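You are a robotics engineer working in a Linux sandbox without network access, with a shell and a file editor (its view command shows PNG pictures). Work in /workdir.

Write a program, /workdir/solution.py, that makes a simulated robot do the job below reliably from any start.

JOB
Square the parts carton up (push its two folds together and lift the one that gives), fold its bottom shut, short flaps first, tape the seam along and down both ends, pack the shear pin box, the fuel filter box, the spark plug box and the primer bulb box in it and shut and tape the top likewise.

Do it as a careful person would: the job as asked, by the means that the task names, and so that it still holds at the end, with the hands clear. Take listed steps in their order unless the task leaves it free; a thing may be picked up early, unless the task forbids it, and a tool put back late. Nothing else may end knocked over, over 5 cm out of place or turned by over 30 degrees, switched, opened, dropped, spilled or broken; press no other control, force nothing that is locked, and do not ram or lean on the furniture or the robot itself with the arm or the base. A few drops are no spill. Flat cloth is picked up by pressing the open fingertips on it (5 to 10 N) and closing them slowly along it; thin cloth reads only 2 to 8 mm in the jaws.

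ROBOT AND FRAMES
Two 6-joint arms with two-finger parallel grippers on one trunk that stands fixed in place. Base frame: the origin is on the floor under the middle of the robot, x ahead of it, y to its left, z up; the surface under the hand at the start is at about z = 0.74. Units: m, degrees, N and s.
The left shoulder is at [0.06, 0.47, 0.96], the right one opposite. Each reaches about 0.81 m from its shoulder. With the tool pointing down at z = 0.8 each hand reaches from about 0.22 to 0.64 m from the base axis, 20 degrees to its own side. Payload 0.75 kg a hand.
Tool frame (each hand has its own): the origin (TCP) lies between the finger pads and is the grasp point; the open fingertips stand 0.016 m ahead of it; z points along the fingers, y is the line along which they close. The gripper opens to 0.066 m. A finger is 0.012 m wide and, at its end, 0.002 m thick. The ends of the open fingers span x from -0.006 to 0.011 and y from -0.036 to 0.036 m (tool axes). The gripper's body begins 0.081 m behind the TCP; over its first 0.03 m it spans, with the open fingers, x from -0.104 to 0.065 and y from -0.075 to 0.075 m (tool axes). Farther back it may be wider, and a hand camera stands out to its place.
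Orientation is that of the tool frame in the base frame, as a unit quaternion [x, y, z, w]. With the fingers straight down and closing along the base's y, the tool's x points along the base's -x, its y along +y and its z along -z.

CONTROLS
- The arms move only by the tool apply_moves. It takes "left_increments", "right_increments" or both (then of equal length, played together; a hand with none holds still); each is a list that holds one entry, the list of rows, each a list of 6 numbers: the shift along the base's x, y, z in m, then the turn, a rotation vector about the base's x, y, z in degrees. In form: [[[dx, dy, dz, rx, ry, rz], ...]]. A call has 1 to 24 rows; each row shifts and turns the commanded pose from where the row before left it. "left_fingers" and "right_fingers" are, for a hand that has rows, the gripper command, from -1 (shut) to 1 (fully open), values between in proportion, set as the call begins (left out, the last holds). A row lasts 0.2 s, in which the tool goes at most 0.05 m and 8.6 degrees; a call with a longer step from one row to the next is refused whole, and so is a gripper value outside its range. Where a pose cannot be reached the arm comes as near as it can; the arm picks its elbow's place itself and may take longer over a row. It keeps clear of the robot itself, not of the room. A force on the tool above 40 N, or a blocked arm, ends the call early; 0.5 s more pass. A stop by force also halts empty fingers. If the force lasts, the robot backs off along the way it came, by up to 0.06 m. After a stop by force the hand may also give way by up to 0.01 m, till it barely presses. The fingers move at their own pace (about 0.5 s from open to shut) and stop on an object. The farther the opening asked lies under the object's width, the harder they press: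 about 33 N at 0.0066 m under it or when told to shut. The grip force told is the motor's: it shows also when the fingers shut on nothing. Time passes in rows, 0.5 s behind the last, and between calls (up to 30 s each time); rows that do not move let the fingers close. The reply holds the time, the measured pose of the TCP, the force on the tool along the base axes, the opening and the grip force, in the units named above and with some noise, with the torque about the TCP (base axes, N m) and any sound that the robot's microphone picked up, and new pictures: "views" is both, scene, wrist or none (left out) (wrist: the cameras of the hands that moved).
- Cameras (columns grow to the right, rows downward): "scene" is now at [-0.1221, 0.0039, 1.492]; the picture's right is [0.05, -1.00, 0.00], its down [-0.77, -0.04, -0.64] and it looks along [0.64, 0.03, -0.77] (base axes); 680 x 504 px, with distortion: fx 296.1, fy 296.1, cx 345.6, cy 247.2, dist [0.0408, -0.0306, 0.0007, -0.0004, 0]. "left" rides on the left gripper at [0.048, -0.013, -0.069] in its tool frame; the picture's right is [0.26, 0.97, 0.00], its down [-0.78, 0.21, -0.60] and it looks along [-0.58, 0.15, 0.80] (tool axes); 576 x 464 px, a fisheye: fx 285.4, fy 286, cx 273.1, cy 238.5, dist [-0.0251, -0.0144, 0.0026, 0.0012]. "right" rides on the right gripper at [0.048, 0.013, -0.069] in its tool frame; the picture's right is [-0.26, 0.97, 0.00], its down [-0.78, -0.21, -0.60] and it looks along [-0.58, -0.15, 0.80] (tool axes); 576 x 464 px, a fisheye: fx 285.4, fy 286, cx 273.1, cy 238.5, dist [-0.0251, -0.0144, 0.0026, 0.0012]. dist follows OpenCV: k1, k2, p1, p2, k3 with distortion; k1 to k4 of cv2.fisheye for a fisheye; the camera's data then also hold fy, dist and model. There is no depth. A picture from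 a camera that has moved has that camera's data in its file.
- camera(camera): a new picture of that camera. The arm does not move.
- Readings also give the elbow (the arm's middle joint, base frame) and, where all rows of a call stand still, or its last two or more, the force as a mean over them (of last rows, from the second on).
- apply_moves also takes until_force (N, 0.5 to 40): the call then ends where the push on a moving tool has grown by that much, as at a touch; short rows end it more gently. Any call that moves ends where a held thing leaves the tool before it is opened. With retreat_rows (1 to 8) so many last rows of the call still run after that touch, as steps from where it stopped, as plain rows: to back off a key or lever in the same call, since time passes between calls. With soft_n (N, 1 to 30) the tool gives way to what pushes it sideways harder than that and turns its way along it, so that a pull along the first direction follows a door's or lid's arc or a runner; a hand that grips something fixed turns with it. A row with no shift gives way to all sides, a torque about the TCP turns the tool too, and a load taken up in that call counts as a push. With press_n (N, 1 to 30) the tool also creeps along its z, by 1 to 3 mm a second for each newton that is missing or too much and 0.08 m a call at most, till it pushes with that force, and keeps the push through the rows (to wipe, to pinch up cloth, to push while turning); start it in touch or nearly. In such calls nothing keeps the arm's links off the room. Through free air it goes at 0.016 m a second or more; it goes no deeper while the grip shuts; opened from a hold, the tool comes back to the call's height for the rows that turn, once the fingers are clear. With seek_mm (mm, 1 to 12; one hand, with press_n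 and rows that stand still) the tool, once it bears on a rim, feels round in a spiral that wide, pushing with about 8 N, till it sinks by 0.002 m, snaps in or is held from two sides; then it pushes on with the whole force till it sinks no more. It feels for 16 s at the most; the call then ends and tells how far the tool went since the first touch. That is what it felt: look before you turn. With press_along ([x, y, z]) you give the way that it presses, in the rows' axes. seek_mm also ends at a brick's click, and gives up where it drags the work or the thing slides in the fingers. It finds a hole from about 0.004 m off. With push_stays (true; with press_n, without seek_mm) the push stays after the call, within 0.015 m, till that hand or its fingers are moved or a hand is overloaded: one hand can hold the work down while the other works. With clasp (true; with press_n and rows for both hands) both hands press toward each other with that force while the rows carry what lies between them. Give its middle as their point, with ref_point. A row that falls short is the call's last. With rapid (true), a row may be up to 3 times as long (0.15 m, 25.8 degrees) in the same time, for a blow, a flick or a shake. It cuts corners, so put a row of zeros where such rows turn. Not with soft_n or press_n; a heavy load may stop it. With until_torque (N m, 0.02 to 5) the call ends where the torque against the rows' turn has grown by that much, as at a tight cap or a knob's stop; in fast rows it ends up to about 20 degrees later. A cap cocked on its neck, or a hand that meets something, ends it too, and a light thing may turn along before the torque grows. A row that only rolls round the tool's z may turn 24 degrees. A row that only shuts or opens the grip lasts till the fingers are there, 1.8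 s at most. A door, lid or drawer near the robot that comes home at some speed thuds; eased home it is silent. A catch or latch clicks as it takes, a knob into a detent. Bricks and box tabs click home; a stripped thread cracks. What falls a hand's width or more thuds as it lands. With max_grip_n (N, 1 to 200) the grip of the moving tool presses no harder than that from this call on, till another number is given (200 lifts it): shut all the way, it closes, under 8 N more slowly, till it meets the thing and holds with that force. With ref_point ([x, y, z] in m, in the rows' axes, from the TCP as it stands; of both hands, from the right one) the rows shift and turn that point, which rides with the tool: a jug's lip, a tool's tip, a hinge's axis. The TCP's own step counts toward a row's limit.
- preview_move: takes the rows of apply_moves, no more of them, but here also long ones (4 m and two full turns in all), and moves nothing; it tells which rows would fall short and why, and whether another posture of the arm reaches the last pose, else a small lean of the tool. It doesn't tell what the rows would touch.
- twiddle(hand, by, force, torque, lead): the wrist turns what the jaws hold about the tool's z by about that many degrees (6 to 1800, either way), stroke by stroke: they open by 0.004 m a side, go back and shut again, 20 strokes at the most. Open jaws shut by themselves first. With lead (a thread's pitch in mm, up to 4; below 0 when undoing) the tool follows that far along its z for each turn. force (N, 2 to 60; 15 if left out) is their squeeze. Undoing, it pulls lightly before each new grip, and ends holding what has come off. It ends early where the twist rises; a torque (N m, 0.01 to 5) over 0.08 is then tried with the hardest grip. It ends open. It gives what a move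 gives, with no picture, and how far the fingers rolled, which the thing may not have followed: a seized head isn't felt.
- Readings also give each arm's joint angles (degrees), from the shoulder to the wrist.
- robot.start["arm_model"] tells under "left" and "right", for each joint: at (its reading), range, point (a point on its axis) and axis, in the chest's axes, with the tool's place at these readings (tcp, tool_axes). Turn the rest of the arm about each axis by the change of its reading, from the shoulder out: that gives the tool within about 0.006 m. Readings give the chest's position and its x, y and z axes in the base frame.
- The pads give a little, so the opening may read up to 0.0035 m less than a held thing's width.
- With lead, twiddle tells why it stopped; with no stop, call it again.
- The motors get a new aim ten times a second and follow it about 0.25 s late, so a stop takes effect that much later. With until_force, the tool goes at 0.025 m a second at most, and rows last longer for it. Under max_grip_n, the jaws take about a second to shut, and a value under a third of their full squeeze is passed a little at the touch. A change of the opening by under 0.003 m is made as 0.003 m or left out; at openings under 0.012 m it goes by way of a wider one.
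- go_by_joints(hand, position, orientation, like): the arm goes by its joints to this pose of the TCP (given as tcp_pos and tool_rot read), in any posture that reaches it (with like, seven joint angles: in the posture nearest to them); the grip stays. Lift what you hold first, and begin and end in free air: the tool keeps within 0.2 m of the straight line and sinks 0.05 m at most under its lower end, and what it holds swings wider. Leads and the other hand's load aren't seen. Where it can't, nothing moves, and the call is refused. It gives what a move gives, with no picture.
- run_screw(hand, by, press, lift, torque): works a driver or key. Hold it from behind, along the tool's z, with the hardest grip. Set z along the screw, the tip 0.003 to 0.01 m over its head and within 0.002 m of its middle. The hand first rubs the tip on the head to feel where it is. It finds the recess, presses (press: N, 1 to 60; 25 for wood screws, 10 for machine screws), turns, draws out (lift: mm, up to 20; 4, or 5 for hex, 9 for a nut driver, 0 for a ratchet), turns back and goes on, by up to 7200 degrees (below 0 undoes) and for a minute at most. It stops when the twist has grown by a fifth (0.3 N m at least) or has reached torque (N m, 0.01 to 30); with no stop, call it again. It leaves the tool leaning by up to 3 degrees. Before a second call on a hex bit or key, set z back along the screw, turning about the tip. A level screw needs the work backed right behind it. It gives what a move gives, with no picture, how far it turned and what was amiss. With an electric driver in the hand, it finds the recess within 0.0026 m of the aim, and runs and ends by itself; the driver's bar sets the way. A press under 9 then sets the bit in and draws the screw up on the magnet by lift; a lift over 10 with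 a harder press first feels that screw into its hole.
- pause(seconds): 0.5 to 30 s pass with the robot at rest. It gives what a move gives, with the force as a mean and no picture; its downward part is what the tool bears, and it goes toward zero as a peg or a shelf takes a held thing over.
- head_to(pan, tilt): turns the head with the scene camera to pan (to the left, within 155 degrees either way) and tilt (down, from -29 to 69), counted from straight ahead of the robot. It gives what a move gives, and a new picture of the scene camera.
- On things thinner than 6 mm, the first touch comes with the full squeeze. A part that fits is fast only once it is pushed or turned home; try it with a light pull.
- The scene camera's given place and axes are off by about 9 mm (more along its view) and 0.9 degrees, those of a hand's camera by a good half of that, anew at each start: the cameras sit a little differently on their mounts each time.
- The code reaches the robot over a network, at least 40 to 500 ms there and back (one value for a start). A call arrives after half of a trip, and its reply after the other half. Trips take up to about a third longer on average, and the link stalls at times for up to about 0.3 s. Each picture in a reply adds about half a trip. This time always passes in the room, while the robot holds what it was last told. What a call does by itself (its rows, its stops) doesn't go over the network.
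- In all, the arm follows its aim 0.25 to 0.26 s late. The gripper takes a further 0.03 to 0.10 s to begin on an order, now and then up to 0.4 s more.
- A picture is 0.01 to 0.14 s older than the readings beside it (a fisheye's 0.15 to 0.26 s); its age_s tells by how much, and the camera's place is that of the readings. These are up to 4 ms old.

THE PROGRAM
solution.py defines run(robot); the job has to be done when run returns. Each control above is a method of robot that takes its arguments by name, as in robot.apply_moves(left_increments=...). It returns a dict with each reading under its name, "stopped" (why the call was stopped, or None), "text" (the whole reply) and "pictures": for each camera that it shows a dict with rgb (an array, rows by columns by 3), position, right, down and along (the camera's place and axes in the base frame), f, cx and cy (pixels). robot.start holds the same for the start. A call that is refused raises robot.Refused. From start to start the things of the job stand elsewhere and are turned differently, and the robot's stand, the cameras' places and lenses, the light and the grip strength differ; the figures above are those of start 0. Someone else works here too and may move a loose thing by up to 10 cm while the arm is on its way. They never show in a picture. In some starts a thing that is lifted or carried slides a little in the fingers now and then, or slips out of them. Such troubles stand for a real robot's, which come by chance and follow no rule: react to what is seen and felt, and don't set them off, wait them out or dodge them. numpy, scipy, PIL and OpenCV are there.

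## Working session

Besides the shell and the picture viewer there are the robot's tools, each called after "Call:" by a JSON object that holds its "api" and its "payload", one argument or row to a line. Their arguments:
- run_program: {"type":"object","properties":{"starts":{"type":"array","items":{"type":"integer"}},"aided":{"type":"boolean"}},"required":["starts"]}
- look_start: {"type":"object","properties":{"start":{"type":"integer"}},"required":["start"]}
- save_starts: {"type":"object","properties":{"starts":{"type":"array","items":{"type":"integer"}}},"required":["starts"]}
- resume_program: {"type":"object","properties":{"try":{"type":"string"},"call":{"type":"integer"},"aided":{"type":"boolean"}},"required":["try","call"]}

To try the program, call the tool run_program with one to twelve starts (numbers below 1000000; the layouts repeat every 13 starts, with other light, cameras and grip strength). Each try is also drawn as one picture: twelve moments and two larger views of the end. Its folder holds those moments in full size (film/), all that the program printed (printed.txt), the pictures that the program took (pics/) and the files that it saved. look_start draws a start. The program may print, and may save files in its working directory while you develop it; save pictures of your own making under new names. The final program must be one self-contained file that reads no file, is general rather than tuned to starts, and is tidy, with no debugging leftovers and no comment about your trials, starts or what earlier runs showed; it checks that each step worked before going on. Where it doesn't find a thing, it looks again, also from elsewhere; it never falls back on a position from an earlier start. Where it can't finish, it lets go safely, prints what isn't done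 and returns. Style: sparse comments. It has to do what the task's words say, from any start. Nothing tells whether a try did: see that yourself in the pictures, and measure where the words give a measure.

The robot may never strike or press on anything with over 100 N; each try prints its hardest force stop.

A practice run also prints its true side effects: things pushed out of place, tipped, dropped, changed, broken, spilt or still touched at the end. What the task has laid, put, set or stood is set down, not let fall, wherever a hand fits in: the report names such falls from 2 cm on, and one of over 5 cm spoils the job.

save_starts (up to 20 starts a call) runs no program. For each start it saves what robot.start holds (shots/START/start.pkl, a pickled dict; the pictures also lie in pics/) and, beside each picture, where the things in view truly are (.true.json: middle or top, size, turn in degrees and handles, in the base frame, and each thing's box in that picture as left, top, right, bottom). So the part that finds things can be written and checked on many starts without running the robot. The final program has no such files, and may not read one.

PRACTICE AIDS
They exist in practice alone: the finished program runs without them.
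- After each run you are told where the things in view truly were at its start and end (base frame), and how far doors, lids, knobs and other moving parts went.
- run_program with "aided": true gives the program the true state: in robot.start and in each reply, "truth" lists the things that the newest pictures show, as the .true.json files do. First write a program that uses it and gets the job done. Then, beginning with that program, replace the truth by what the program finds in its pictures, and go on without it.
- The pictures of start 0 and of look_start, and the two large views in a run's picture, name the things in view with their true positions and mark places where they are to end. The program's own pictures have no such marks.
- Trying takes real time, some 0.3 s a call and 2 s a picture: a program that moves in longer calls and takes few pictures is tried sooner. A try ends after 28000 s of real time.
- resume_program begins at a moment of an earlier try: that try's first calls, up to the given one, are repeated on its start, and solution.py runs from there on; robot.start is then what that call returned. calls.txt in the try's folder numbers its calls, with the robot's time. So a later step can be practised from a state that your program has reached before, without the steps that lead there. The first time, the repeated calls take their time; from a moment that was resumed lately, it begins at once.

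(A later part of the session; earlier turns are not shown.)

```bash
cd /workdir; cat dev/see.py
```

```text
from dataclasses import dataclass, replace
from itertools import product
from scipy.optimize import minimize
from core import *

# ---------------------------------------------------------------- shapes

BOXES = {'shear pin box': ('green', (.066, .044, .024)), 'fuel filter box': ('yellow', (.075, .040, .036)),
         'spark plug box': ('blue', (.090, .026, .026)), 'primer bulb box': ('red', (.052, .036, .032))}
LONG, WIDE, HIGH, FLAP = .104, .074, .048, .07
TABLE_HALF = vec(.38, .69, .3)
CORNERS = np.array(list(product((-1, 1), repeat=3)), float)


@dataclass
class Block:
    c: np.ndarray
    R: np.ndarray
    half: np.ndarray

    @property
    def yaw(self):
        return heading(self.R[:, 0])

    def corners(self):
        return self.c + CORNERS * self.half @ self.R.T

    def turned(self, angle):
        return replace(self, R=rot(Z, angle) @ self.R)

    def near(self, other, within, angle):
        return norm(self.c - other.c) < within and abs(wrap(self.yaw - other.yaw)) < angle

    def distance(self, points):
        d = np.abs((points - self.c) @ self.R) - self.half
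        return norm(np.maximum(d, 0)) + np.minimum(d.max(-1), 0)


@dataclass
class Carton:
    """The tube of four walls: lying on a long wall, standing on its flaps, or sitting on its shut bottom."""
    stance: str
    table: float
    x: float
    y: float
    yaw: float
    alpha: float = 90
    short: float = 0
    left: float = 0
    right: float = 0

    @property
    def c(self):
        rise = {'lying': .004 + .07 * sind(self.alpha), 'standing': .119, 'sitting': .05}[self.stance]
        return vec(self.x, self.y, self.table + rise)

    @property
    def R(self):
        """Along the long walls, across them, and along the tube toward the end that is worked on."""
        return rot(Z, self.yaw) @ rot(X, 90 * (self.stance == 'lying'))

    @property
    def top(self):
        return self.c + HIGH * Z

    def panels(self):
        b = vec(cosd(self.alpha), sind(self.alpha), 0)
        across, below = vec(b[1], -b[0], 0), 90 * (self.stance == 'sitting')
        out = []
        for mid, half, inward, hinge, angle in ((LONG * X, WIDE * b, -across, HIGH - .004, self.short),
                                                (-LONG * X, WIDE * b, across, HIGH - .004, self.short),
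                                                (WIDE * b, LONG * X, -Y, HIGH, self.left),
                                                (-WIDE * b, LONG * X, Y, HIGH, self.right)):
            ends = np.array([half, -half])
            out.append(mid + np.r_[ends + hinge * Z, ends[::-1] - hinge * Z])
            for s, bend in ((1, angle), (-1, below)):
                root = mid + .95 * ends + s * hinge * Z
                out.append(np.r_[root, root[::-1] + FLAP * (s * cosd(bend) * Z + sind(bend) * inward)])
        return self.c + np.array(out) @ self.R.T

    def bounds(self):
        local = self.panels().reshape(-1, 3) @ self.R
        return Block(self.R @ (local.max(0) + local.min(0)) / 2, self.R, np.ptp(local, axis=0) / 2)


def flat_carton(x, y, yaw, z):
    return [Block(vec(x, y, z + .004), rot(Z, yaw), vec(.171, .117, .004)).corners()]


def lying_gun(x, y, yaw, z):
    return [vec(x, y, z + .029) + part @ rot(Z, yaw).T for part in GUN_PARTS]


def ring(r, n=14):
    return r * np.array([[cosd(a), sind(a), 0] for a in np.arange(n) * 360 / n])


ROLL, ROLLER, HANDLE = vec(.037, .0105, 0), vec(.141, -.05, 0), vec(-.0936, -.018, 0)
GUN_PARTS = [ROLL + np.r_[ring(.052) - .024 * Z, ring(.052) + .024 * Z], HANDLE + CORNERS * (.06, .0115, .013)]


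# ---------------------------------------------------------------- vision

# direction in the plane of log(red / green) and log(green / blue), its spread, and the least saturation
HUES = {'card': (57, 15, .18), 'tape': (59, 12, .68), 'green': (143, 25, .3), 'yellow': (79, 11, .65),
        'blue': (228, 28, .22), 'red': (12, 17, .5), 'gun': (34, 38, .5)}


def colours(rgb, table):
    """Hue, saturation and brightness, measured against the table's colour."""
    level = np.log((rgb.astype(np.float32) + 8) / (np.float32(table) + 8))
    u, v = level[..., 0] - level[..., 1], level[..., 1] - level[..., 2]
    return np.degrees(np.arctan2(v, u)), np.hypot(u, v), np.exp(level.max(-1))


def evidence(rgb, table, kind):
    """From -1 to 1: whether each pixel has this kind of colour. Dark and glaring pixels tell nothing."""
    hue, strength, light = colours(rgb, table)
    if kind == 'table':
        return np.clip(np.minimum((.1 - strength) / .03, (.2 - np.abs(np.log(light))) / .05), -1, 1)
    centre, spread, least = HUES[kind]
    w = np.clip(np.minimum((spread - np.abs(wrap(hue - centre))) / 4, (strength / least - 1) / .3), -1, 1)
    telling = strength < 1.5 * least if kind == 'card' else (light < 1.4) | (strength > least)
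    return w * np.where(w > 0, light > .42, (light > .62) & telling)


class Sight:
    """A picture straightened around a point, with each pixel's evidence for one kind of colour."""
    SIZE = 280

    def __init__(self, view, centre, radius, kind, scene):
        self.p, self.R = view.p, frame(centre - view.p, view.R[:, 0])
        self.k = self.SIZE / 2 / min(radius / norm(centre - view.p), 1.3)
        g = (np.arange(self.SIZE) - self.SIZE / 2) / self.k
        rays = np.dstack([*np.meshgrid(g, g), np.ones((self.SIZE,) * 2)]) @ self.R.T
        rgb, clear = scene.sample(view, self.p + rays)
        self.w = (evidence(rgb, scene.colour[view.hand], kind) * clear).astype(np.float32)
        if kind in ('card', 'gun'):
            self.w *= scene.backs(self.p, rays, kind) | (self.w < 0)

    def mask(self, solids):
        mask = np.zeros(self.w.shape, np.uint8)
        for corners in solids:
            c = (corners - self.p) @ self.R
            u = (c[:, :2] / np.maximum(c[:, 2:], .02) * self.k + self.SIZE / 2) * 16
            cv2.fillConvexPoly(mask, cv2.convexHull(u.astype(np.int32)), 1, cv2.LINE_8, 4)
        return mask

    def score(self, solids):
        mask = self.mask(solids)
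        return cv2.mean(self.w, mask)[0] * cv2.countNonZero(mask)


def fit(sights, shape, guesses, scale, start=None):
    """Parameters for which the outlines of shape(*parameters) best cover the evidence."""
    def cost(t):
        solids = shape(*t * scale)
        return -sum(s.score(solids) for s in sights)

    def descend(t, size, rounds):
        simplex = t + size * np.r_[np.zeros((1, len(t))), np.eye(len(t))]
        return minimize(cost, t, method='Nelder-Mead',
                        options=dict(initial_simplex=simplex, xatol=.02, fatol=2, maxfev=rounds * len(t))).x

    scale = np.array(scale, float)
    best = min((descend(np.array(g) / scale, 1, 25) for g in guesses), key=cost)
    for size in (-1, .4, -.2):
        best = descend(best, size, 50)
    return best * scale


def agreement(sights, solids):
    """Share of the evidence in and just round the outlines that they explain, and how much of them is seen."""
    hit = miss = seen = area = 0
    for s in sights:
        mask = s.mask(solids) > 0
        rim = (cv2.dilate(mask.astype(np.uint8), np.ones((25, 25))) > 0) & ~mask
        hit += np.maximum(s.w[mask], 0).sum()
        miss += np.maximum(-s.w[mask], 0).sum() + np.maximum(s.w[rim], 0).sum()
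        seen = max(seen, np.abs(s.w[mask]).sum() / (mask.sum() + 1))
    return hit / (hit + miss + 1), seen


class Scene:
    """What the hand cameras have found on the table."""
    carton = gun = handled = None
    CELL = .004
    GRID = np.dstack([*np.meshgrid(np.arange(.1, 1.2, CELL), np.arange(-1, 1, CELL), indexing='ij')])

    def __init__(self, views, points):
        self.z, self.boxes = .745, {}
        self.clear = {h: cv2.erode(clear_pixels([v for v in views if v.hand == h]).astype(np.uint8), np.ones((7, 7)))
                      for h in HANDS}
        self.find_leaflet(points)
        self.find_table(views)

    def solids(self):
        return [self.table, self.leaflet, self.carton.bounds(), *self.loose()]

    def loose(self, but=None):
        """The gun and the boxes, without the one that is being handled."""
        things = [(name, box) for name, box in self.boxes.items()]
        if self.gun:
            things += [('tape gun', Block(self.gun.c + self.gun.R @ c, self.gun.R, half))
                       for c, half in ((HANDLE, vec(.062, .013, .016)), (.07 * X, vec(.085, .063, .029)))]
        return [block for name, block in things if name not in (self.handled, but)]

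    def sample(self, view, points):
        u = view.project(points).astype(np.float32)
        return cv2.remap(view.rgb, u, None, cv2.INTER_LINEAR), cv2.remap(self.clear[view.hand], u, None, cv2.INTER_NEAREST)

    def level(self, height):
        return np.dstack([self.GRID, np.full(self.GRID.shape[:2], self.z + height)])

    def plan(self, views, kind, height):
        """Mean evidence for a colour on a level over the table, as a map."""
        total = count = 0
        points = self.level(height)
        for v in views:
            rgb, clear = self.sample(v, points)
            w = evidence(rgb, self.colour[v.hand], kind) * clear
            total, count = total + w, count + np.abs(w)
        return total / (count + .3)

    def blobs(self, mask, width):
        """Centre, size and heading of the patches that are this wide, largest first."""
        n = int(width / self.CELL) | 1
        mask = cv2.morphologyEx(mask.astype(np.uint8), cv2.MORPH_OPEN, cv2.getStructuringElement(cv2.MORPH_ELLIPSE, (n, n)))
        found = []
        for outline in sorted(cv2.findContours(mask, cv2.RETR_EXTERNAL, cv2.CHAIN_APPROX_SIMPLE)[0],
                              key=cv2.contourArea, reverse=True):
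            c, size, angle = cv2.minAreaRect(self.GRID[outline[:, 0, 1], outline[:, 0, 0]].astype(np.float32))
            found.append((vec(*c), vec(max(size), min(size)), angle + 90 * (size[0] < size[1])))
        return found

    def inland(self, points):
        """How far inside the table's edge."""
        return (self.table.half - np.abs((points - self.table.c) @ self.table.R))[..., :2].min(-1)

    def behind_leaflet(self, eye, rays):
        sheet = self.leaflet
        far = (sheet.c - eye) @ sheet.R[:, 0] / (rays @ sheet.R[:, 0] + 1e-12)
        return (far > 0) & (sheet.distance(eye + rays * far[..., None]) < .012)

    def backs(self, eye, rays, kind):
        """Which rays have the bare table behind them, not something of a like colour."""
        def on_level(height):
            return eye + rays * ((self.z + height - eye[2]) / np.minimum(rays[..., 2:], -1e-3))

        plain = (self.inland(on_level(0)) > .008) & ~self.behind_leaflet(eye, rays)
        if self.gun and kind != 'gun':
            plain &= norm(on_level(.025) - self.gun.c - self.gun.R @ vec(.06, 0, 0)) > .105
        return plain

    def sights(self, views, centre, radius, kind, most=6):
        sights = [Sight(v, centre, radius, kind, self) for v in views
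                  if unit(centre - v.p) @ v.R[:, 2] > .45]
        return sorted(sights, key=lambda s: -np.abs(s.w[70:210, 70:210]).mean() * s.R[2, 2] ** 2 / (.2 + norm(centre - s.p)))[:most]

    def find_table(self, views):
        points, sheet = self.level(0)[::3, ::3], self.leaflet
        near = (sheet.distance(points) < .25) & ((points - sheet.c) @ sheet.R[:, 0] < 0)
        self.colour = {}
        for h in HANDS:
            seen = [self.sample(v, points) for v in views if v.hand == h]
            rgb = np.concatenate([rgb[(clear > 0) & near] for rgb, clear in seen])
            rgb = rgb[rgb.max(1) < 1.4 * rgb.min(1)]
            colour = max(rgb[::len(rgb) // 60], key=lambda c: evidence(rgb[::4], c, 'table').sum())
            for _ in range(3):
                colour = np.median(rgb[evidence(rgb, colour, 'table') > 0], 0)
            self.colour[h] = colour
        cells, w = self.GRID[::2, ::2].reshape(-1, 2), self.plan(views, 'table', 0)[::2, ::2].ravel() + .2

        def cost(t):
            inside = TABLE_HALF[:2] - np.abs((cells - t[:2]) @ rot(Z, t[2] * 100)[:2, :2])
            return -w @ np.clip(inside.min(1) / .016 + .5, 0, 1)

        t = min((minimize(cost, np.r_[sheet.c[:2], (sheet.yaw + k) / 100], method='Powell',
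                          options=dict(xtol=1e-3, direc=.03 * np.eye(3))) for k in (-15, 15)), key=lambda r: r.fun).x
        self.table = Block(vec(*t[:2], self.z - TABLE_HALF[2]), rot(Z, t[2] * 100), TABLE_HALF)

    def find_leaflet(self, points):
        """The printed sheet that leans back by 30 degrees behind the work."""
        p = points[(norm(points[:, :2]) < 1.2) & (np.abs(points[:, 2] - self.z - .14) < .12)]

        def on_sheet(yaw):
            R = rot(Z, yaw) @ rot(Y, 30)
            local = (p - self.z * Z) @ R
            for axis, width in ((0, .012), (1, .42)):
                within = np.abs(local[:, axis] - local[:, axis, None] - width / 2) <= width / 2
                local = local[within[within.sum(1).argmax()]]
            return local, R

        local, R = max(map(on_sheet, range(-120, 120)), key=lambda found: len(found[0]))
        if len(local) < 30:
            raise Failed('the leaflet is not found')
        depth = np.median(local[:, 0])
        centre = vec(depth, (local[:, 1].min() + local[:, 1].max()) / 2, .153 + depth * np.tan(np.radians(30)))
        self.leaflet = Block(self.z * Z + R @ centre, R, vec(.003, .213, .153))

    def open_table(self):
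        points = self.level(0)
        local = (points - self.leaflet.c) @ self.leaflet.R
        return (self.inland(points) > -.02) & ((local[..., 0] < -.005) | (np.abs(local[..., 1]) > .23))

    def find_flat(self, views):
        """The flat carton, its yaw pointing to the fold that lifts, and the table's height under it."""
        for c, size, yaw in self.blobs((self.plan(views, 'card', .01) > 0) & self.open_table(), .08):
            sights = self.sights(views, vec(*c, self.z), .28, 'card', 8)
            x, y, yaw, z = fit(sights, flat_carton, [(*c, yaw, self.z)], (.01, .01, 3, .005))
            share, seen = agreement(sights, flat_carton(x, y, yaw, z))
            if share < .85 or seen < .4:
                continue
            e, n, _ = rot(Z, yaw).T
            across = np.r_[-.11:-.055:.004, .055:.11:.004]
            points = vec(x, y, z + .008) + np.r_[-.06:.0601:.001][:, None, None] * e + across[:, None] * n
            shades = [rgb.mean((1, 2)) for rgb, clear in (self.sample(v, points) for v in views) if clear.all()]
            shade = sum(s / np.median(s) for s in shades)
            slot_ahead = shade[80:100].min() < shade[20:40].min()
            return Carton('lying', z, x, y, wrap(yaw + 180 * slot_ahead), alpha=0)

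    def fit_carton(self, views, guess, *free):
        """The carton near a guess, with some angles left free, and how well it explains the pictures."""
        names = ('x', 'y', 'yaw') + free

        def carton(*values):
            return replace(guess, **dict(zip(names, values)))

        def shape(*values):
            if guess.alpha == 0 and not free:
                return flat_carton(*values, self.z)
            return carton(*values).panels()

        sights = self.sights(views, guess.c, .3, 'card')
        values = fit(sights, shape, [[getattr(guess, k) for k in names]], (.012, .012, 6) + (12,) * len(free))
        share, seen = agreement(sights, shape(*values))
        return carton(*values), share * (seen > .3)

    def fit_gun(self, sights, guess):
        x, y, yaw = fit(sights, lambda *t: lying_gun(*t, self.z), [guess], (.01, .01, 4))
        share, seen = agreement(sights, lying_gun(x, y, yaw, self.z))
        if share > .7 and seen > .3:
            return Block(vec(x, y, self.z + .029), rot(Z, yaw), vec(.154, .063, .029))

    def find_gun(self, views):
        def about_roll(x, y, yaw):
            return (*(vec(x, y, 0) - rot(Z, yaw) @ ROLL)[:2], yaw)

        for c, _, _ in self.blobs((self.plan(views, 'gun', .04) > 0) & self.open_table(), .06):
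            sights = self.sights(views, vec(*c, self.z + .03), .24, 'gun')
            c = fit(sights, lambda x, y: lying_gun(*about_roll(x, y, 0), self.z)[:1], [c], (.02, .02))
            gun = self.fit_gun(sights, max((about_roll(*c, yaw) for yaw in range(-180, 180, 5)),
                                           key=lambda g: sum(s.score(lying_gun(*g, self.z)) for s in sights)))
            if gun:
                return gun

    def find_box(self, name, views):
        kind, size = BOXES[name]
        mask = cv2.morphologyEx((self.plan(views, kind, .022) > 0).astype(np.uint8), cv2.MORPH_CLOSE, np.ones((3, 3))) & self.open_table()
        if self.gun:
            mask &= np.minimum(norm(self.level(.029) - self.gun.c - self.gun.R @ ROLL) - .055,
                               Block(self.gun.c + self.gun.R @ HANDLE, self.gun.R, vec(.07, .022, 1)).distance(self.level(0))) > 0
        found = []
        for c, extent, yaw in self.blobs(mask, .012)[:3]:
            sights = self.sights(views, vec(*c, self.z + .015), .085, kind, 4)
            for order in ((0, 1, 2), (0, 2, 1)):
                half = np.array(size)[list(order)] / 2

                def block(x, y, yaw):
                    return Block(vec(x, y, self.z + half[2]), rot(Z, yaw), half)

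                box = block(*fit(sights, lambda *t: [block(*t).corners()], [(*c, yaw + k) for k in (0, 60, 120)], (.006, .006, 15)))
                share, seen = agreement(sights, [box.corners()])
                found.append((share * (seen > .3) - .08 * (order[1] == 2), box))
        share, box = max(found, key=lambda f: f[0], default=(0, None))
        return box if share > .6 else None

    def tape_on(self, views, start, along, normal, length):
        """For every 2 mm of a line on the carton, whether it is more orange than the card to its sides."""
        across = np.r_[-.056:-.04:.004, -.01:.011:.004, .044:.057:.004]
        points = start + np.arange(0, length, .002)[:, None, None] * along + across[:, None] * np.cross(along, normal)
        middle, found = np.abs(across) < .02, np.zeros(len(points), bool)
        for view in views:
            if unit(view.p - start) @ normal > .1:
                rgb, clear = self.sample(view, points)
                orange = np.log(rgb + 8.) @ (2, -1, -1)
                card = np.median(orange[:, ~middle][clear[:, ~middle] > 0]) if clear[:, ~middle].any() else np.inf
                found |= ((orange > card + .17) & (clear > 0))[:, middle].mean(1) > .8
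        return found

    def find_held(self, name, view, box):
        """A box between the fingers, which may have slid or swung about the line on which they close."""
        along, across, down = view.tool[1].T

        def block(x, z, swing):
            return Block(box.c + x * along + z * down, rot(across, swing) @ box.R, box.half)

        sights = [Sight(view, box.c, .075, BOXES[name][0], self)]
        found = block(*fit(sights, lambda *t: [block(*t).corners()], [(0, 0, 0)], (.005, .004, 6)))
        return found if agreement(sights, [found.corners()])[0] > .6 else None
```

```bash
cd /workdir; cat dev/work.py
```

```text
from see import *

# ---------------------------------------------------------------- room for the arms

TIP, EDGE = vec(0, 0, .016), vec(-.006, 0, .016)
OPEN, HOVER = {h: 1 for h in HANDS}, .08
PLATFORM = Block(vec(-.1, 0, .7), np.eye(3), vec(.284, .62, .136))
FINGERS = np.array([(0, s * y, z, r) for s in (-1, 1) for y, z, r in
                    ((.034, .011, .005), (.04, -.015, .013), (.044, -.048, .024))])
GRIPPER = np.array([(x, y, -.086, .014) for x in (-.016, .01) for y in (-.06, 0, .06)]
                   + [(.05, 0, -.08, .018), (-.09, 0, -.118, .034), (0, 0, -.14, .04), (0, 0, -.2, .045)])
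GRIP = vec(-.058, -.018, 0)
GUN = np.array([(*ROLL + p, .03) for p in ring(.026, 6)] + [(*ROLLER + w * Z, .018) for w in (-.012, .012)]
               + [(*HANDLE + u * X, .016) for u in (-.046, -.02, .006, .032)])


def placed(balls, p, R):
    return np.c_[p + balls[:, :3] @ R.T, balls[:, 3]]


def gaps(block, balls):
    return block.distance(balls[..., :3]) - balls[..., 3]


def short_of(least, value):
    return np.maximum(1 - np.asarray(value) / least, 0)


def touch(point, R, tip=TIP, force=FREE[:3]):
    """The tool pose that has this spot of the fingers at a point and pushes with a force."""
    return point - R @ tip, R, wrench(force, R @ tip)


def solve(hand, p, R, flipped=False):
    q = inverse(hand, p, R)
    if flipped and q is not None:
        q = wrap(other_wrist(q))
    if margin(q) < 0:
        raise Failed(f'the {hand} hand does not reach {np.round(p, 3)}')
    return q


def opening(width):
    return min(width / .033 - 1, 1)


HOME = {False: vec(29, -20, 111, 0, 79, 0), True: vec(20, -20, 111, -130, -60, 0)}


class Hands(Robot):
    """The arms in the scene, with what they hold."""
    scene = None

    def __init__(self, robot):
        super().__init__(robot)
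        self.held, self.put_back = {h: GUN[:0] for h in HANDS}, {}

    def body(self, hand, q):
        p, R, _, at = chain(hand, q[:6])
        forearm = np.c_[at[3] + np.outer((.2, .4, .6, .8), at[2] - at[3]), [.035] * 4]
        return np.r_[placed(np.r_[FINGERS, self.held[hand], GRIPPER], p, R), forearm]

    def both(self, pose, values, **extra):
        self.follow({h: [pose(h, v) for v in values] for h in HANDS}, **extra)

    def spot(self, hand, tip):
        p, R = self.pose(hand)
        return p + R @ tip

    def crowding(self, tracks):
        """How badly the arms would pass too near to things and to each other."""
        n = len(next(iter(tracks.values())))
        bodies = {h: np.array([self.body(h, q) for q in tracks[h]] if h in tracks else [self.body(h, self.arm[h].q)] * n)
                  for h in HANDS}
        left, right = bodies['left'][:, :, None], bodies['right'][:, None]
        near = [(norm(left[..., :3] - right[..., :3]) - left[..., 3] - right[..., 3]).min((1, 2))]
        near += [gaps(block, bodies[h]).min(1) for h in tracks for block in [PLATFORM, *self.scene.solids()]]
        return (short_of(.035, near) ** 2).sum()

    def angles(self, hand, to):
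        return solve(hand, *to[:2], self.arm[hand].flipped) if isinstance(to, tuple) else to

    def go_home(self, *hands):
        self.travel({h: HOME[self.arm[h].flipped] for h in hands}, hold=0)

    def flip_wrist(self, hand, flipped):
        """The forearm rolled over gives the same poses with the wrist bent the other way."""
        if flipped != self.arm[hand].flipped:
            self.go_home(hand)
            self.anchor(hand, HOME[flipped])
            self.arm[hand].flipped = flipped

    def travel(self, poses, **extra):
        """Through free air to poses, or to joint angles, by the route that keeps best clear."""
        goal = {h: self.angles(h, to) for h, to in poses.items()}
        now, home = {h: self.arm[h].q for h in goal}, {h: HOME[self.arm[h].flipped] for h in goal}

        def raised(stop):
            return {h: q - vec(0, 14, 0, 0, 0, 0) for h, q in stop.items()}

        def tracks(route):
            legs = [self.between(a, b) for a, b in zip([now] + route, route)]
            return {h: np.concatenate([leg[h] for leg in legs]) for h in goal}

        routes = [[], [raised(goal)], [raised(now), raised(goal)], [raised(now), home, raised(goal)]]
        self.play(min((tracks(route + [goal]) for route in routes),
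                      key=lambda t: self.crowding(t) + .01 * sum(map(len, t.values()))), **extra)

    def viewpoint(self, hand, target, head, dip=50, far=.36):
        R = aim(head, 65 - dip)
        return target - far * aim(head, 90 - dip)[:, 2] - R @ vec(.048, 0, -.069), R

    def watch(self, target, hands=HANDS, dip=50, far=.36):
        """Pictures of a place, each hand looking from its own side."""
        poses = {}
        for h in hands:
            head = heading(target - shoulder(h))
            for lower, back in product(range(dip, 20, -8), (far, far + .08, far + .16)):
                q = inverse(h, *self.viewpoint(h, target, head - 12 * SIDE[h], lower, back))
                if margin(q) > 8 and q[2] > 30:
                    poses[h] = q
                    break
        if not poses:
            return []
        self.travel(poses, fingers={h: 1 for h in poses})
        return self.look(*poses)

    def face(self, target, normal):
        """A picture of a wall, from as nearly in front of it as a hand can get."""
        options = []
        for h, aside, dip, far in product(HANDS, range(-80, 81, 10), range(20, 71, 10), (.18, .24)):
            q = inverse(h, *self.viewpoint(h, target, heading(-normal) + aside, dip, far))
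            if margin(q) > 8 and q[2] > 30:
                room = min(gaps(block, self.body(h, q)).min() for block in [PLATFORM, *self.scene.solids()])
                options.append((min(cosd(aside) * cosd(dip), .75) + .002 * dip + .01 * (h == 'right') - (room < .03), h, q))
        _, h, q = max(options, key=lambda option: option[0])
        self.travel({other: q if other == h else HOME[False] for other in HANDS}, fingers=OPEN)
        return self.look(h)


# ---------------------------------------------------------------- motions

def gun_frame(head, pitch):
    """The gun on edge, pointing along a heading and pitched up from level."""
    return rot(Z, head) @ rot(Y, -pitch) @ frame(Y, X)


GUN_GRIPS = {False: DOWN, True: rot(X, 9) @ DOWN @ rot(Z, 180)}


class Motions(Hands):
    """The single steps of the job. Each leaves in the scene what it expects to have done."""

    def expect(self, holds, complaint):
        if not holds:
            raise Failed(complaint)

    def carton_is(self, **changes):
        self.scene.carton = replace(self.scene.carton, **changes)

    def holds_nothing(self, hand):
        self.held[hand], self.arm[hand].load = GUN[:0], Arm.load
        self.put_back.pop(hand, None)

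    def pinch(self, *hands):
        self.play({h: [self.arm[h].q] for h in hands}, fingers={h: -1 for h in hands}, hold=4, max_grip_n=200)
        self.expect(all(.0008 < self.width(h) < .009 for h in hands), 'the fingers missed the flap')

    def let_go(self, *hands, to=.3):
        self.play({h: [self.arm[h].q] for h in hands}, fingers={h: to for h in hands}, hold=4, max_grip_n=200)

    def grasp(self, box, R):
        return touch(box.c + (box.half[2] - .012) * Z, R)[:2]

    def box_below(self, h, name):
        return self.scene.boxes[name]

    def take_box(self, h, name, box, R):
        """Returns the box as it lies in the tool's frame."""
        self.scene.boxes[name] = box
        p = self.grasp(box, R)[0]
        self.travel({h: (p + HOVER * Z, R)}, fingers={h: 1}, hold=0)
        self.scene.handled = name
        self.move(h, p + .035 * Z)
        seen = self.box_below(h, name)
        self.expect(seen.near(box, .015, 15), f'the {name} has been moved')
        p, R = self.grasp(seen, seen.R @ box.R.T @ R)
        self.move(h, p + .025 * Z, R, grip=opening(2 * seen.half[1] + .02))
        self.settle(h)
        self.move(h, p, step=.008)
        self.settle(h)
        self.move(h, grip=-1, max_grip_n=12, hold=10)
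        self.expect(abs(self.width(h) - 2 * seen.half[1]) < .008, f'the fingers missed the {name}')
        p, R = self.pose(h)
        inhand = Block((seen.c - p) @ R * (1, 0, 1), R.T @ seen.R, seen.half)
        self.held[h] = np.c_[inhand.c + (inhand.corners() - inhand.c) * .7, [.006] * 8]
        self.shift(h, .06 * Z, hold=0)
        return inhand

    def holding(self, inhand, box):
        """The tool pose that brings a held box to this place."""
        R = box.R @ inhand.R.T
        return box.c - R @ inhand.c, R

    def put_box(self, h, name, inhand, box, above):
        p, R = self.holding(inhand, box)
        self.move(h, p + above * Z, R)
        self.settle(h)
        self.move(h, p + .002 * Z, step=.01)
        self.let_go(h, to=opening(self.width(h) + .009))
        self.holds_nothing(h)
        self.move(h, p + above * Z, hold=0)
        self.scene.boxes[name], self.scene.handled = box, None

    def slide(self, hands, x, y, yaw):
        """Drag the flat carton under the fingertips; it takes two hands to turn it."""
        flat = self.scene.carton
        twist, way = wrap(yaw - flat.yaw), vec(x - flat.x, y - flat.y, 0)
        across = rot(Z, 90 - twist / 2)[:, 0]
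        radius = min(vec(.14, .09) / (np.abs(across @ rot(Z, flat.yaw))[:2] + 1e-6)) * (len(hands) - 1)

        def pose(h, t, up=0, force=0):
            point = vec(flat.x, flat.y, flat.table + .011 + up) + t * way + rot(Z, t * twist) @ across * radius * SIDE[h]
            drag = unit(way + np.cross(Z, across) * np.radians(twist) * radius * SIDE[h]) * (0 < t < 1)
            return touch(point, aim(heading(point - shoulder(h)), 25, 150), EDGE, force * (.45 * drag - Z))

        self.travel({h: pose(h, 0, .06) for h in hands}, fingers={h: -1 for h in hands}, hold=0)
        self.follow({h: [pose(h, 0, .01)] for h in hands})
        self.settle(*hands)
        self.follow({h: [pose(h, t, 0, 7) for t in np.linspace(0, 1, 12)] for h in hands}, step=.012)
        self.follow({h: [pose(h, 1), pose(h, 1, .06)] for h in hands}, hold=0)
        self.carton_is(x=x, y=y, yaw=yaw)

    def square(self, rise=.002, end=104):
        """Push the two folds together and lift the one that gives, with the left hand as a stop."""
        tube = self.scene.carton
        c, e, fold = vec(tube.x, tube.y, 0), tube.R[:, 0], .1 + .07 * cosd(tube.alpha)
        hinge = c + (.2 - fold) * e
        tilt = {'left': 45, 'right': 30}
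        level = {h: tube.table + .012 * sind(tilt[h]) for h in HANDS}

        def beside(h, gap, up, force=0, lean=0):
            point = c - SIDE[h] * (fold + gap) * e + (level[h] + up) * Z
            return touch(point, aim(heading(SIDE[h] * e), tilt[h] + lean), EDGE, -force * Z)

        def arc(angle, radius=.128):
            point = hinge + (tube.table + .004) * Z + radius * (cosd(angle) * e + sind(angle) * Z)
            return touch(point, aim(heading(-e), tilt['right']), EDGE)

        self.travel({h: beside(h, .022, .07) for h in HANDS}, fingers=OPEN, hold=0)
        self.both(lambda h, up: beside(h, .022, up), [.008])
        self.settle(*HANDS)
        self.both(lambda h, force: beside(h, .022, -.002, force), [0, 5], step=.005, hold=3)
        level = {h: self.spot(h, EDGE)[2] for h in HANDS}
        felt = np.mean([level[h] - .012 * sind(tilt[h]) for h in HANDS])
        self.scene.z = np.clip(felt, tube.table - .004, tube.table + .005)
        self.both(lambda h, up: beside(h, .014, up), [.006, rise])
        self.settle(*HANDS, within=.0008)
        self.both(lambda h, gap: beside(h, gap, rise), [.004, -.011 if tube.alpha < 8 else 0], step=.005)
        angles = np.r_[max(tube.alpha - 15, 5):end:5, end]
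        self.follow({'right': [arc(a) for a in angles[angles < 60]]}, step=.005, hold=0)
        self.move('left', *beside('left', -.005, rise + .003, 0, 9), hold=0)
        self.follow({'right': [arc(a) for a in angles[angles >= 60]]}, step=.005, hold=15)
        for alpha in (end, 45):
            x, y = (hinge + (.07 * cosd(alpha) - .1) * e)[:2]
            self.carton_is(table=self.scene.z, x=x, y=y, alpha=alpha)
        self.follow({'right': [arc(a) for a in (92, 80, 68, 56, 44)] + [arc(36, .15), arc(36, .19), arc(48, .24)]},
                    step=.01, hold=0)
        self.follow({'left': [beside('left', .015, .012, 0, 9), beside('left', .04, .1)]}, hold=0)

    def stand(self, x, y, bend=40, slant=25):
        """Take the tube by the near flap of its upper wall and stand it on its far end."""
        tube, h = self.scene.carton, 'right'
        e, n = tube.R[:, 0], tube.R[:, 2]
        root = .048 * n + (.002 + .07 * sind(tube.alpha)) * Z + .07 * cosd(tube.alpha) * e

        def pose(t, up=0):
            Q, flap = rot(-e, 90 * t), rot(-e, 90 * t + bend * (1 - t))
            centre = vec(tube.x + t * (x - tube.x), tube.y + t * (y - tube.y),
                         tube.table + up + .119 * sind(90 * t) + (tube.c[2] - tube.table) * cosd(90 * t)) + .02 * t * n
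            z = -flap @ (n * cosd(slant) + e * sind(slant))
            return centre + Q @ root + .047 * flap @ n, frame(z, np.cross(z, flap @ Z))

        p, R = pose(0, -.024)
        self.travel({h: (p + .04 * n + .08 * Z, R)}, fingers={h: 1}, hold=0)
        self.move(h, p + .04 * n)
        self.settle(h)
        self.move(h, p, step=.01)
        self.move(h, *pose(0), grip=-1, step=.005)
        self.pinch(h)
        self.follow({h: [pose(t, .003) for t in np.linspace(.1, 1, 10)]}, step=.012, spin=4, hold=0)
        self.move(h, *pose(1), step=.004)
        self.let_go(h)
        self.shift(h, .06 * Z, hold=0)
        self.carton_is(stance='standing', x=x, y=y, alpha=tube.alpha - 6)

    def shear(self, x, y, yaw):
        """Work the corner creases by the two long flaps till the tube stays square."""
        start = self.scene.carton

        def pose(h, t, alpha, up=0):
            a, m, _ = rot(Z, start.yaw + t * wrap(yaw - start.yaw)).T
            centre = start.top + t * vec(x - start.x, y - start.y, 0) + (FLAP - .012 + up) * Z
            wall = .07 * (cosd(alpha) * a + sind(alpha) * m) + .002 * m
            return centre + SIDE[h] * (wall - .045 * a), aim(heading(SIDE[h] * a), 40)

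        self.travel({h: pose(h, 0, start.alpha, .06) for h in HANDS}, fingers={h: .5 for h in HANDS}, hold=0)
        self.both(lambda h, alpha: pose(h, 0, alpha), [start.alpha])
        self.settle(*HANDS)
        self.pinch(*HANDS)
        self.both(lambda h, alpha: pose(h, 1, alpha), [65, 80, 95, 110, 120, 130, 143], step=.01, hold=3)
        self.both(lambda h, alpha: pose(h, 1, alpha), [125, 110, 100, 90], step=.01)
        self.let_go(*HANDS)
        self.both(lambda h, up: pose(h, 1, 90, up), [.06], hold=0)
        self.carton_is(x=x, y=y, yaw=yaw, alpha=90)

    def fold_short(self, depth=.04, gap=.018):
        """Each hand folds a short flap in with one finger and nips it toward its wall, so that it springs back level."""
        carton = self.scene.carton
        a, m, _ = carton.R.T
        out = {h: -SIDE[h] * a for h in HANDS}
        if abs(a[1]) > .7:
            R = {h: aim(heading(-out[h]), 15, 90 * SIDE[h]) for h in HANDS}
            aside, come = 0, {h: .06 * Z + .01 * out[h] for h in HANDS}
        else:
            R = {h: rot(np.cross(Z, out[h]), t) @ aim(heading(-SIDE[h] * m), 34) for h, t in zip(HANDS, (12, -5))}
            aside, come = .02, {h: .03 * Z + .12 * SIDE[h] * m + .01 * out[h] for h in HANDS}
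        hinge = {h: carton.top - .004 * Z + .1 * out[h] - SIDE[h] * aside * m for h in HANDS}
        inner = {h: -np.sign(R[h][:, 1] @ out[h]) * Y for h in HANDS}

        def pose(h, angle, off=0, by=0):
            along, face = cosd(angle) * Z - sind(angle) * out[h], cosd(angle) * out[h] + sind(angle) * Z
            return touch(hinge[h] + .044 * along + (.004 + off) * face + by, R[h], TIP + .033 * inner[h],
                         -face * np.clip(angle / 45, 0, 2))

        def astride(h):
            return touch(hinge[h] - depth * Z + (.003 - gap) * out[h], R[h], TIP + gap / 2 * inner[h])

        self.travel({h: pose(h, 0, .014, come[h]) for h in HANDS}, fingers=OPEN, hold=0)
        self.both(lambda h, off: pose(h, 0, off), [.022, .014])
        self.settle(*HANDS)
        self.follow({h: [pose(h, t) for t in range(0, 121, 15)] + [astride(h)] for h in HANDS}, step=.008)
        self.settle(*HANDS, within=.002)
        self.let_go(*HANDS, to=opening(gap))
        self.let_go(*HANDS, to=1)
        self.both(pose, [120, 105, 90, 70], step=.008, hold=0)
        self.both(lambda h, up: pose(h, 70, 0, come[h] + up * Z), [.04], hold=0)
        self.carton_is(short=90)

    def turn_by_flap(self, x, y, yaw):
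        """Lift the standing carton by a long flap and set it down elsewhere."""
        start, h = self.scene.carton, 'right'
        first, last = wrap(vec(start.yaw, yaw) + 135, 180) - 135

        def pose(t, up):
            a, m, _ = rot(Z, first + t * (last - first)).T
            centre = start.top + t * vec(x - start.x, y - start.y, 0)
            return centre + .072 * m + (FLAP - .014 + up) * Z, aim(heading(-a), 40)

        self.travel({'left': HOME[False], h: pose(0, .06)}, fingers={h: .5}, hold=0)
        self.move(h, *pose(0, 0))
        self.settle(h)
        self.pinch(h)
        self.follow({h: [pose(t, .012) for t in np.linspace(0, 1, 13)]}, hold=0)
        self.move(h, *pose(1, 0), step=.006)
        self.let_go(h)
        self.move(h, *pose(1, .06), hold=0)
        self.carton_is(x=x, y=y, yaw=yaw)

    def on_lid(self, aside, force=0, up=0, back=.04):
        """The left hand with a fingertip on the lid near each end of the seam."""
        carton = self.scene.carton
        a, m, _ = carton.R.T
        return touch(carton.top - back * a + aside * m + (.006 + up) * Z, aim(heading(-m), 55), TIP, -force * Z)

    def fold_long(self):
        """Fold both long flaps down; the left hand stays and holds them."""
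        carton = self.scene.carton
        a, m, _ = carton.R.T
        R = {'left': aim(heading(-m), 55), 'right': aim(heading(m), 45)}

        def pose(h, angle, radius=.04, off=0, force=0):
            out = SIDE[h] * m
            along, face = cosd(angle) * Z - sind(angle) * out, cosd(angle) * out + sind(angle) * Z
            return touch(carton.top + .072 * out + radius * along + (.003 + off) * face, R[h], TIP, -force * face)

        self.travel({h: pose(h, 0, .09, .11) for h in HANDS}, fingers=OPEN, hold=0)
        self.both(lambda h, radius: pose(h, 0, radius, .08), [.022])
        self.settle(*HANDS)
        self.follow({h: [pose(h, 0, .03, .025)] + [pose(h, t) for t in (0, 15, 30, 45)] for h in HANDS}, step=.007)
        self.expect(all(norm(self.pose(h)[0] - self.goal(h)[0]) < .014 for h in HANDS), 'a long flap jams')
        self.follow({h: [pose(h, 60), pose(h, 75), pose(h, 90, .04, .004, 9)] for h in HANDS}, step=.006)
        self.carton_is(left=90, right=90)
        self.follow({'left': [self.on_lid(.03, 0, .01, 0), self.on_lid(.02, 0, .012)]}, step=.008)
        self.settle('left', within=.002)
        self.follow({'left': [self.on_lid(-.014, 0, .011), self.on_lid(-.014, 12)]}, step=.006)
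        self.follow({'right': [pose('right', 90, .04, .03), pose('right', 0, .1, .1)]}, hold=0)

    def gun_pose(self, roller, G, force=FREE[:3]):
        grip = GUN_GRIPS[self.arm['right'].flipped]
        return touch(roller, G @ grip, (ROLLER - GRIP) @ grip, force)

    def gun_on_its_nose(self, gun, t, up):
        """The gun with its roller end on the table, from lying (0) to hanging (1) under the hand."""
        G = turn(t * turn_of(gun_frame(150, -105) @ gun.R.T)) @ gun.R
        roller = gun.c + gun.R @ GRIP + G @ (ROLLER - GRIP)
        nose = .0125 * norm(G[2, :2]) + .029 * abs(G[2, 2])
        return self.gun_pose(vec(*roller[:2], self.scene.z + nose + up), G)

    def holds_gun(self, grip=GRIP, R=None, weight=4):
        arm = self.arm['right']
        R = GUN_GRIPS[arm.flipped] if R is None else R
        self.held['right'] = placed(GUN, -grip @ R, R.T)
        arm.load = weight, (.022 * X - grip) @ R

    def gun_is_there(self):
        return True

    def grip_gun(self, p, R):
        h = 'right'
        self.travel({h: (p + HOVER * Z, R)}, fingers={h: 1}, hold=0)
        self.scene.handled = 'tape gun'
        self.move(h, p + .035 * Z)
        self.expect(self.gun_is_there(), 'the tape gun has been moved')
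        self.settle(h)
        self.move(h, p, step=.01)
        self.move(h, grip=-1, hold=4, max_grip_n=200)
        self.expect(.016 < self.width(h) < .032, 'the fingers missed the tape gun')

    def release_gun(self, gun):
        h = 'right'
        self.let_go(h, to=1)
        self.holds_nothing(h)
        self.shift(h, .07 * Z, hold=0)
        self.scene.gun, self.scene.handled = gun, None

    def drag_gun(self, to, tilt):
        """Slide the gun over the table by the end of its handle."""
        gun, grip, R = self.scene.gun, HANDLE - .035 * X, aim(0, tilt)
        self.grip_gun(gun.c + gun.R @ grip, gun.R @ R)
        self.holds_gun(grip, R, 0)
        self.move('right', to.c + to.R @ grip, to.R @ R, step=.012, spin=3)
        self.settle('right', within=.004)
        self.release_gun(to)

    def take_gun(self, flipped):
        gun, h = self.scene.gun, 'right'
        self.flip_wrist(h, flipped)
        self.grip_gun(*self.gun_on_its_nose(gun, 0, 0)[:2])
        self.holds_gun(weight=2)
        self.follow({h: [self.gun_on_its_nose(gun, t, .002) for t in np.linspace(0, 1, 16)]}, hold=0)
        self.holds_gun()
        self.move(h, *self.gun_on_its_nose(gun, 1, .1), hold=0)

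    def lay_gun(self, gun, slid=0):
        h = 'right'
        self.travel({h: self.gun_on_its_nose(gun, 1, .1 + slid)}, hold=0)
        self.move(h, *self.gun_on_its_nose(gun, 1, .012 + slid))
        self.holds_gun(weight=2)
        self.follow({h: [self.gun_on_its_nose(gun, t, .008 * min(4 * t, 1) + slid * sind(90 * t))
                         for t in np.linspace(1, 0, 16)]}, hold=0)
        self.arm[h].load = Arm.load
        self.move(h, *self.gun_on_its_nose(gun, 0, 0))
        self.release_gun(gun)
        self.flip_wrist(h, False)

    def tape(self, low=-150, depth=-.063):
        """Roll the tape up the far wall, along the seam and down the near wall, feeling for each face, and cut it."""
        carton, h, r = self.scene.carton, 'right', .0125
        a, top, end = carton.R[:, 0], carton.top + .002 * Z, LONG + r
        felt = np.zeros(2)

        def pose(s, z, pitch, along=0, up=0):
            return self.gun_pose(top + (s + felt[0]) * a + (z + felt[1]) * Z, gun_frame(heading(-a), pitch), along * a + up * Z)

        def roll(*stops):
            self.follow({h: [pose(*stop) for stop in stops]}, step=.006, spin=3)
            roller = self.spot(h, (ROLLER - GRIP) @ GUN_GRIPS[self.arm[h].flipped]) - top
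            return vec(roller @ a, roller[2])

        self.heard = []
        self.move('left', *self.on_lid(-.012, 15))
        self.travel({h: pose(end + .02, .02, -100)}, hold=0)
        self.move(h, *pose(end + .014, -.035, -100))
        self.settle(h)
        felt[0] = roll((end, -.035, -100, 0, 0), (end, -.035, -100, -5.5, 0))[0] - end
        roll((end, -.035, -100, -5.5, 1), (end, .018, -100, -5.5, 2), (end - .005, .035, -100, -3, 1))
        felt[1] = roll((.086, .035, -100, -2, 0), (.086, r + .006, -100, -2, 0), (.086, r + .004, -100, -2, -5))[1] - r
        felt[1] = roll((.086, r, -100, -2, -7), (.05, r, -90, -2, -7))[1] - r
        roll((.05, r, -90, 0, -7))
        self.expect(self.has_heard('rip'), 'the tape does not take')
        self.follow({'left': [self.on_lid(-.012), self.on_lid(-.012, 0, .008), self.on_lid(.048, 0, .008),
                              self.on_lid(.048), self.on_lid(.048, 18)]}, step=.008)
        felt[1] = roll((-.04, r, -88, -2, -7), (-.075, r, -92, -2, -7))[1] - r
        roll((-.075, r, -105, 0, -4), (-.09, r, -120, 0, -4), (-LONG, r, -132, -1, -5), (-end, r - .002, -142, -2, -3),
             (-end - .008, 0, low, 0, -1), (-end - .006, -.008, low, 0, -1))
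        for _ in range(5):
            before, felt[0] = felt[0], roll((-end, -.008, low, 5.5, 0))[0] + end
            if abs(felt[0] - before) < .002:
                break
        roll((-end, -.035, low, 5.5, -1))
        roll((-end, depth, low, 5.5, -1))
        roll((-end, depth, -140, 5, 0), (-end, depth, -128, 5, 0), (-end, depth, -120, 5, 0))
        roll((-end, depth, -125, 0, 0), (-end - .025, depth, -125, 0, 0), (-end - .025, .04, -115, 0, 0))
        return felt[1]

    def leave_lid(self):
        self.follow({'left': [self.on_lid(.048, 0, .01), self.on_lid(.14, 0, .1)]}, hold=0)

    def clasp(self, x, y, yaw, flip=False):
        """Carry the carton between the fingertips of both hands, or turn it over on the way."""
        start, half = self.scene.carton, WIDE

        def pose(h, t, force=0, up=0, gap=0, lean=0):
            Q, angle = rot(Z, start.yaw + t * wrap(yaw - start.yaw)), 180 * t * flip
            T, out = Q @ rot(Y, -angle), SIDE[h] * Q[:, 1]
            height = .104 * sind(angle) + max(.118 * cosd(angle), -.05 * cosd(angle)) if flip else start.c[2] - start.table + .005
            centre = vec(start.x + t * (x - start.x), start.y + t * (y - start.y), start.table + height + up)
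            R = T @ aim(-90 * SIDE[h], 90 + 14 * t, 180) if flip else T @ aim(-90 * SIDE[h], 80)
            return touch(centre + .01 * T[:, 2] + (half + gap) * out, rot(np.cross(out, Z), lean) @ R, EDGE, -force * out)

        self.travel({h: pose(h, 0, 0, .12, .085, 35) for h in HANDS}, fingers=OPEN, hold=0)
        self.follow({h: [pose(h, 0, 0, .01, .08, 30), pose(h, 0, 0, 0, .012)] for h in HANDS})
        self.settle(*HANDS)
        self.both(lambda h, force: pose(h, 0, force), [0, 11], step=.006)
        half = norm(self.spot('left', EDGE) - self.spot('right', EDGE)) / 2
        self.expect(abs(half - WIDE) < .015, 'the hands missed the carton')
        self.both(lambda h, t: pose(h, t, 11, .018 if flip else .012), np.linspace(0, 1, 33 if flip else 4),
                  step=.02 if flip else .01, hold=0)
        self.both(lambda h, t: pose(h, t, 11, 0, 0, 6 * flip), [1], step=.005)
        self.follow({h: [pose(h, 1, 0, 0, .003, 6 * flip), pose(h, 1, 0, .01, .08, 30), pose(h, 1, 0, .14, .085, 35)]
                     for h in HANDS}, step=.015, hold=0)
        self.carton_is(x=x, y=y, yaw=yaw)
        if flip:
            self.carton_is(stance='sitting', short=0, left=0, right=0)

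    def splay(self, end=105):
        """Bend the long flaps outward, out of the hands' way."""
        carton = self.scene.carton
        m = carton.R[:, 1]

        def pose(h, angle, radius=.05, off=0):
            out = SIDE[h] * m
            along, face = cosd(angle) * Z + sind(angle) * out, sind(angle) * Z - cosd(angle) * out
            R = aim(heading(-out), 10, 90)
            return touch(carton.top + .072 * out + radius * along + (.003 + off) * face, R,
                         TIP - .034 * np.sign(R[:, 1] @ out) * Y)

        self.travel({h: pose(h, 0, .11, .015) for h in HANDS}, fingers=OPEN, hold=0)
        self.both(lambda h, off: pose(h, 0, .05, off), [.012])
        self.settle(*HANDS)
        self.both(pose, [*range(0, 91, 15), end], step=.008, hold=3)
        self.both(pose, [90, 70, 55], step=.008, hold=0)
        self.both(lambda h, off: pose(h, 55, .09, off), [.07], hold=0)
        self.carton_is(left=-50, right=-50)
```

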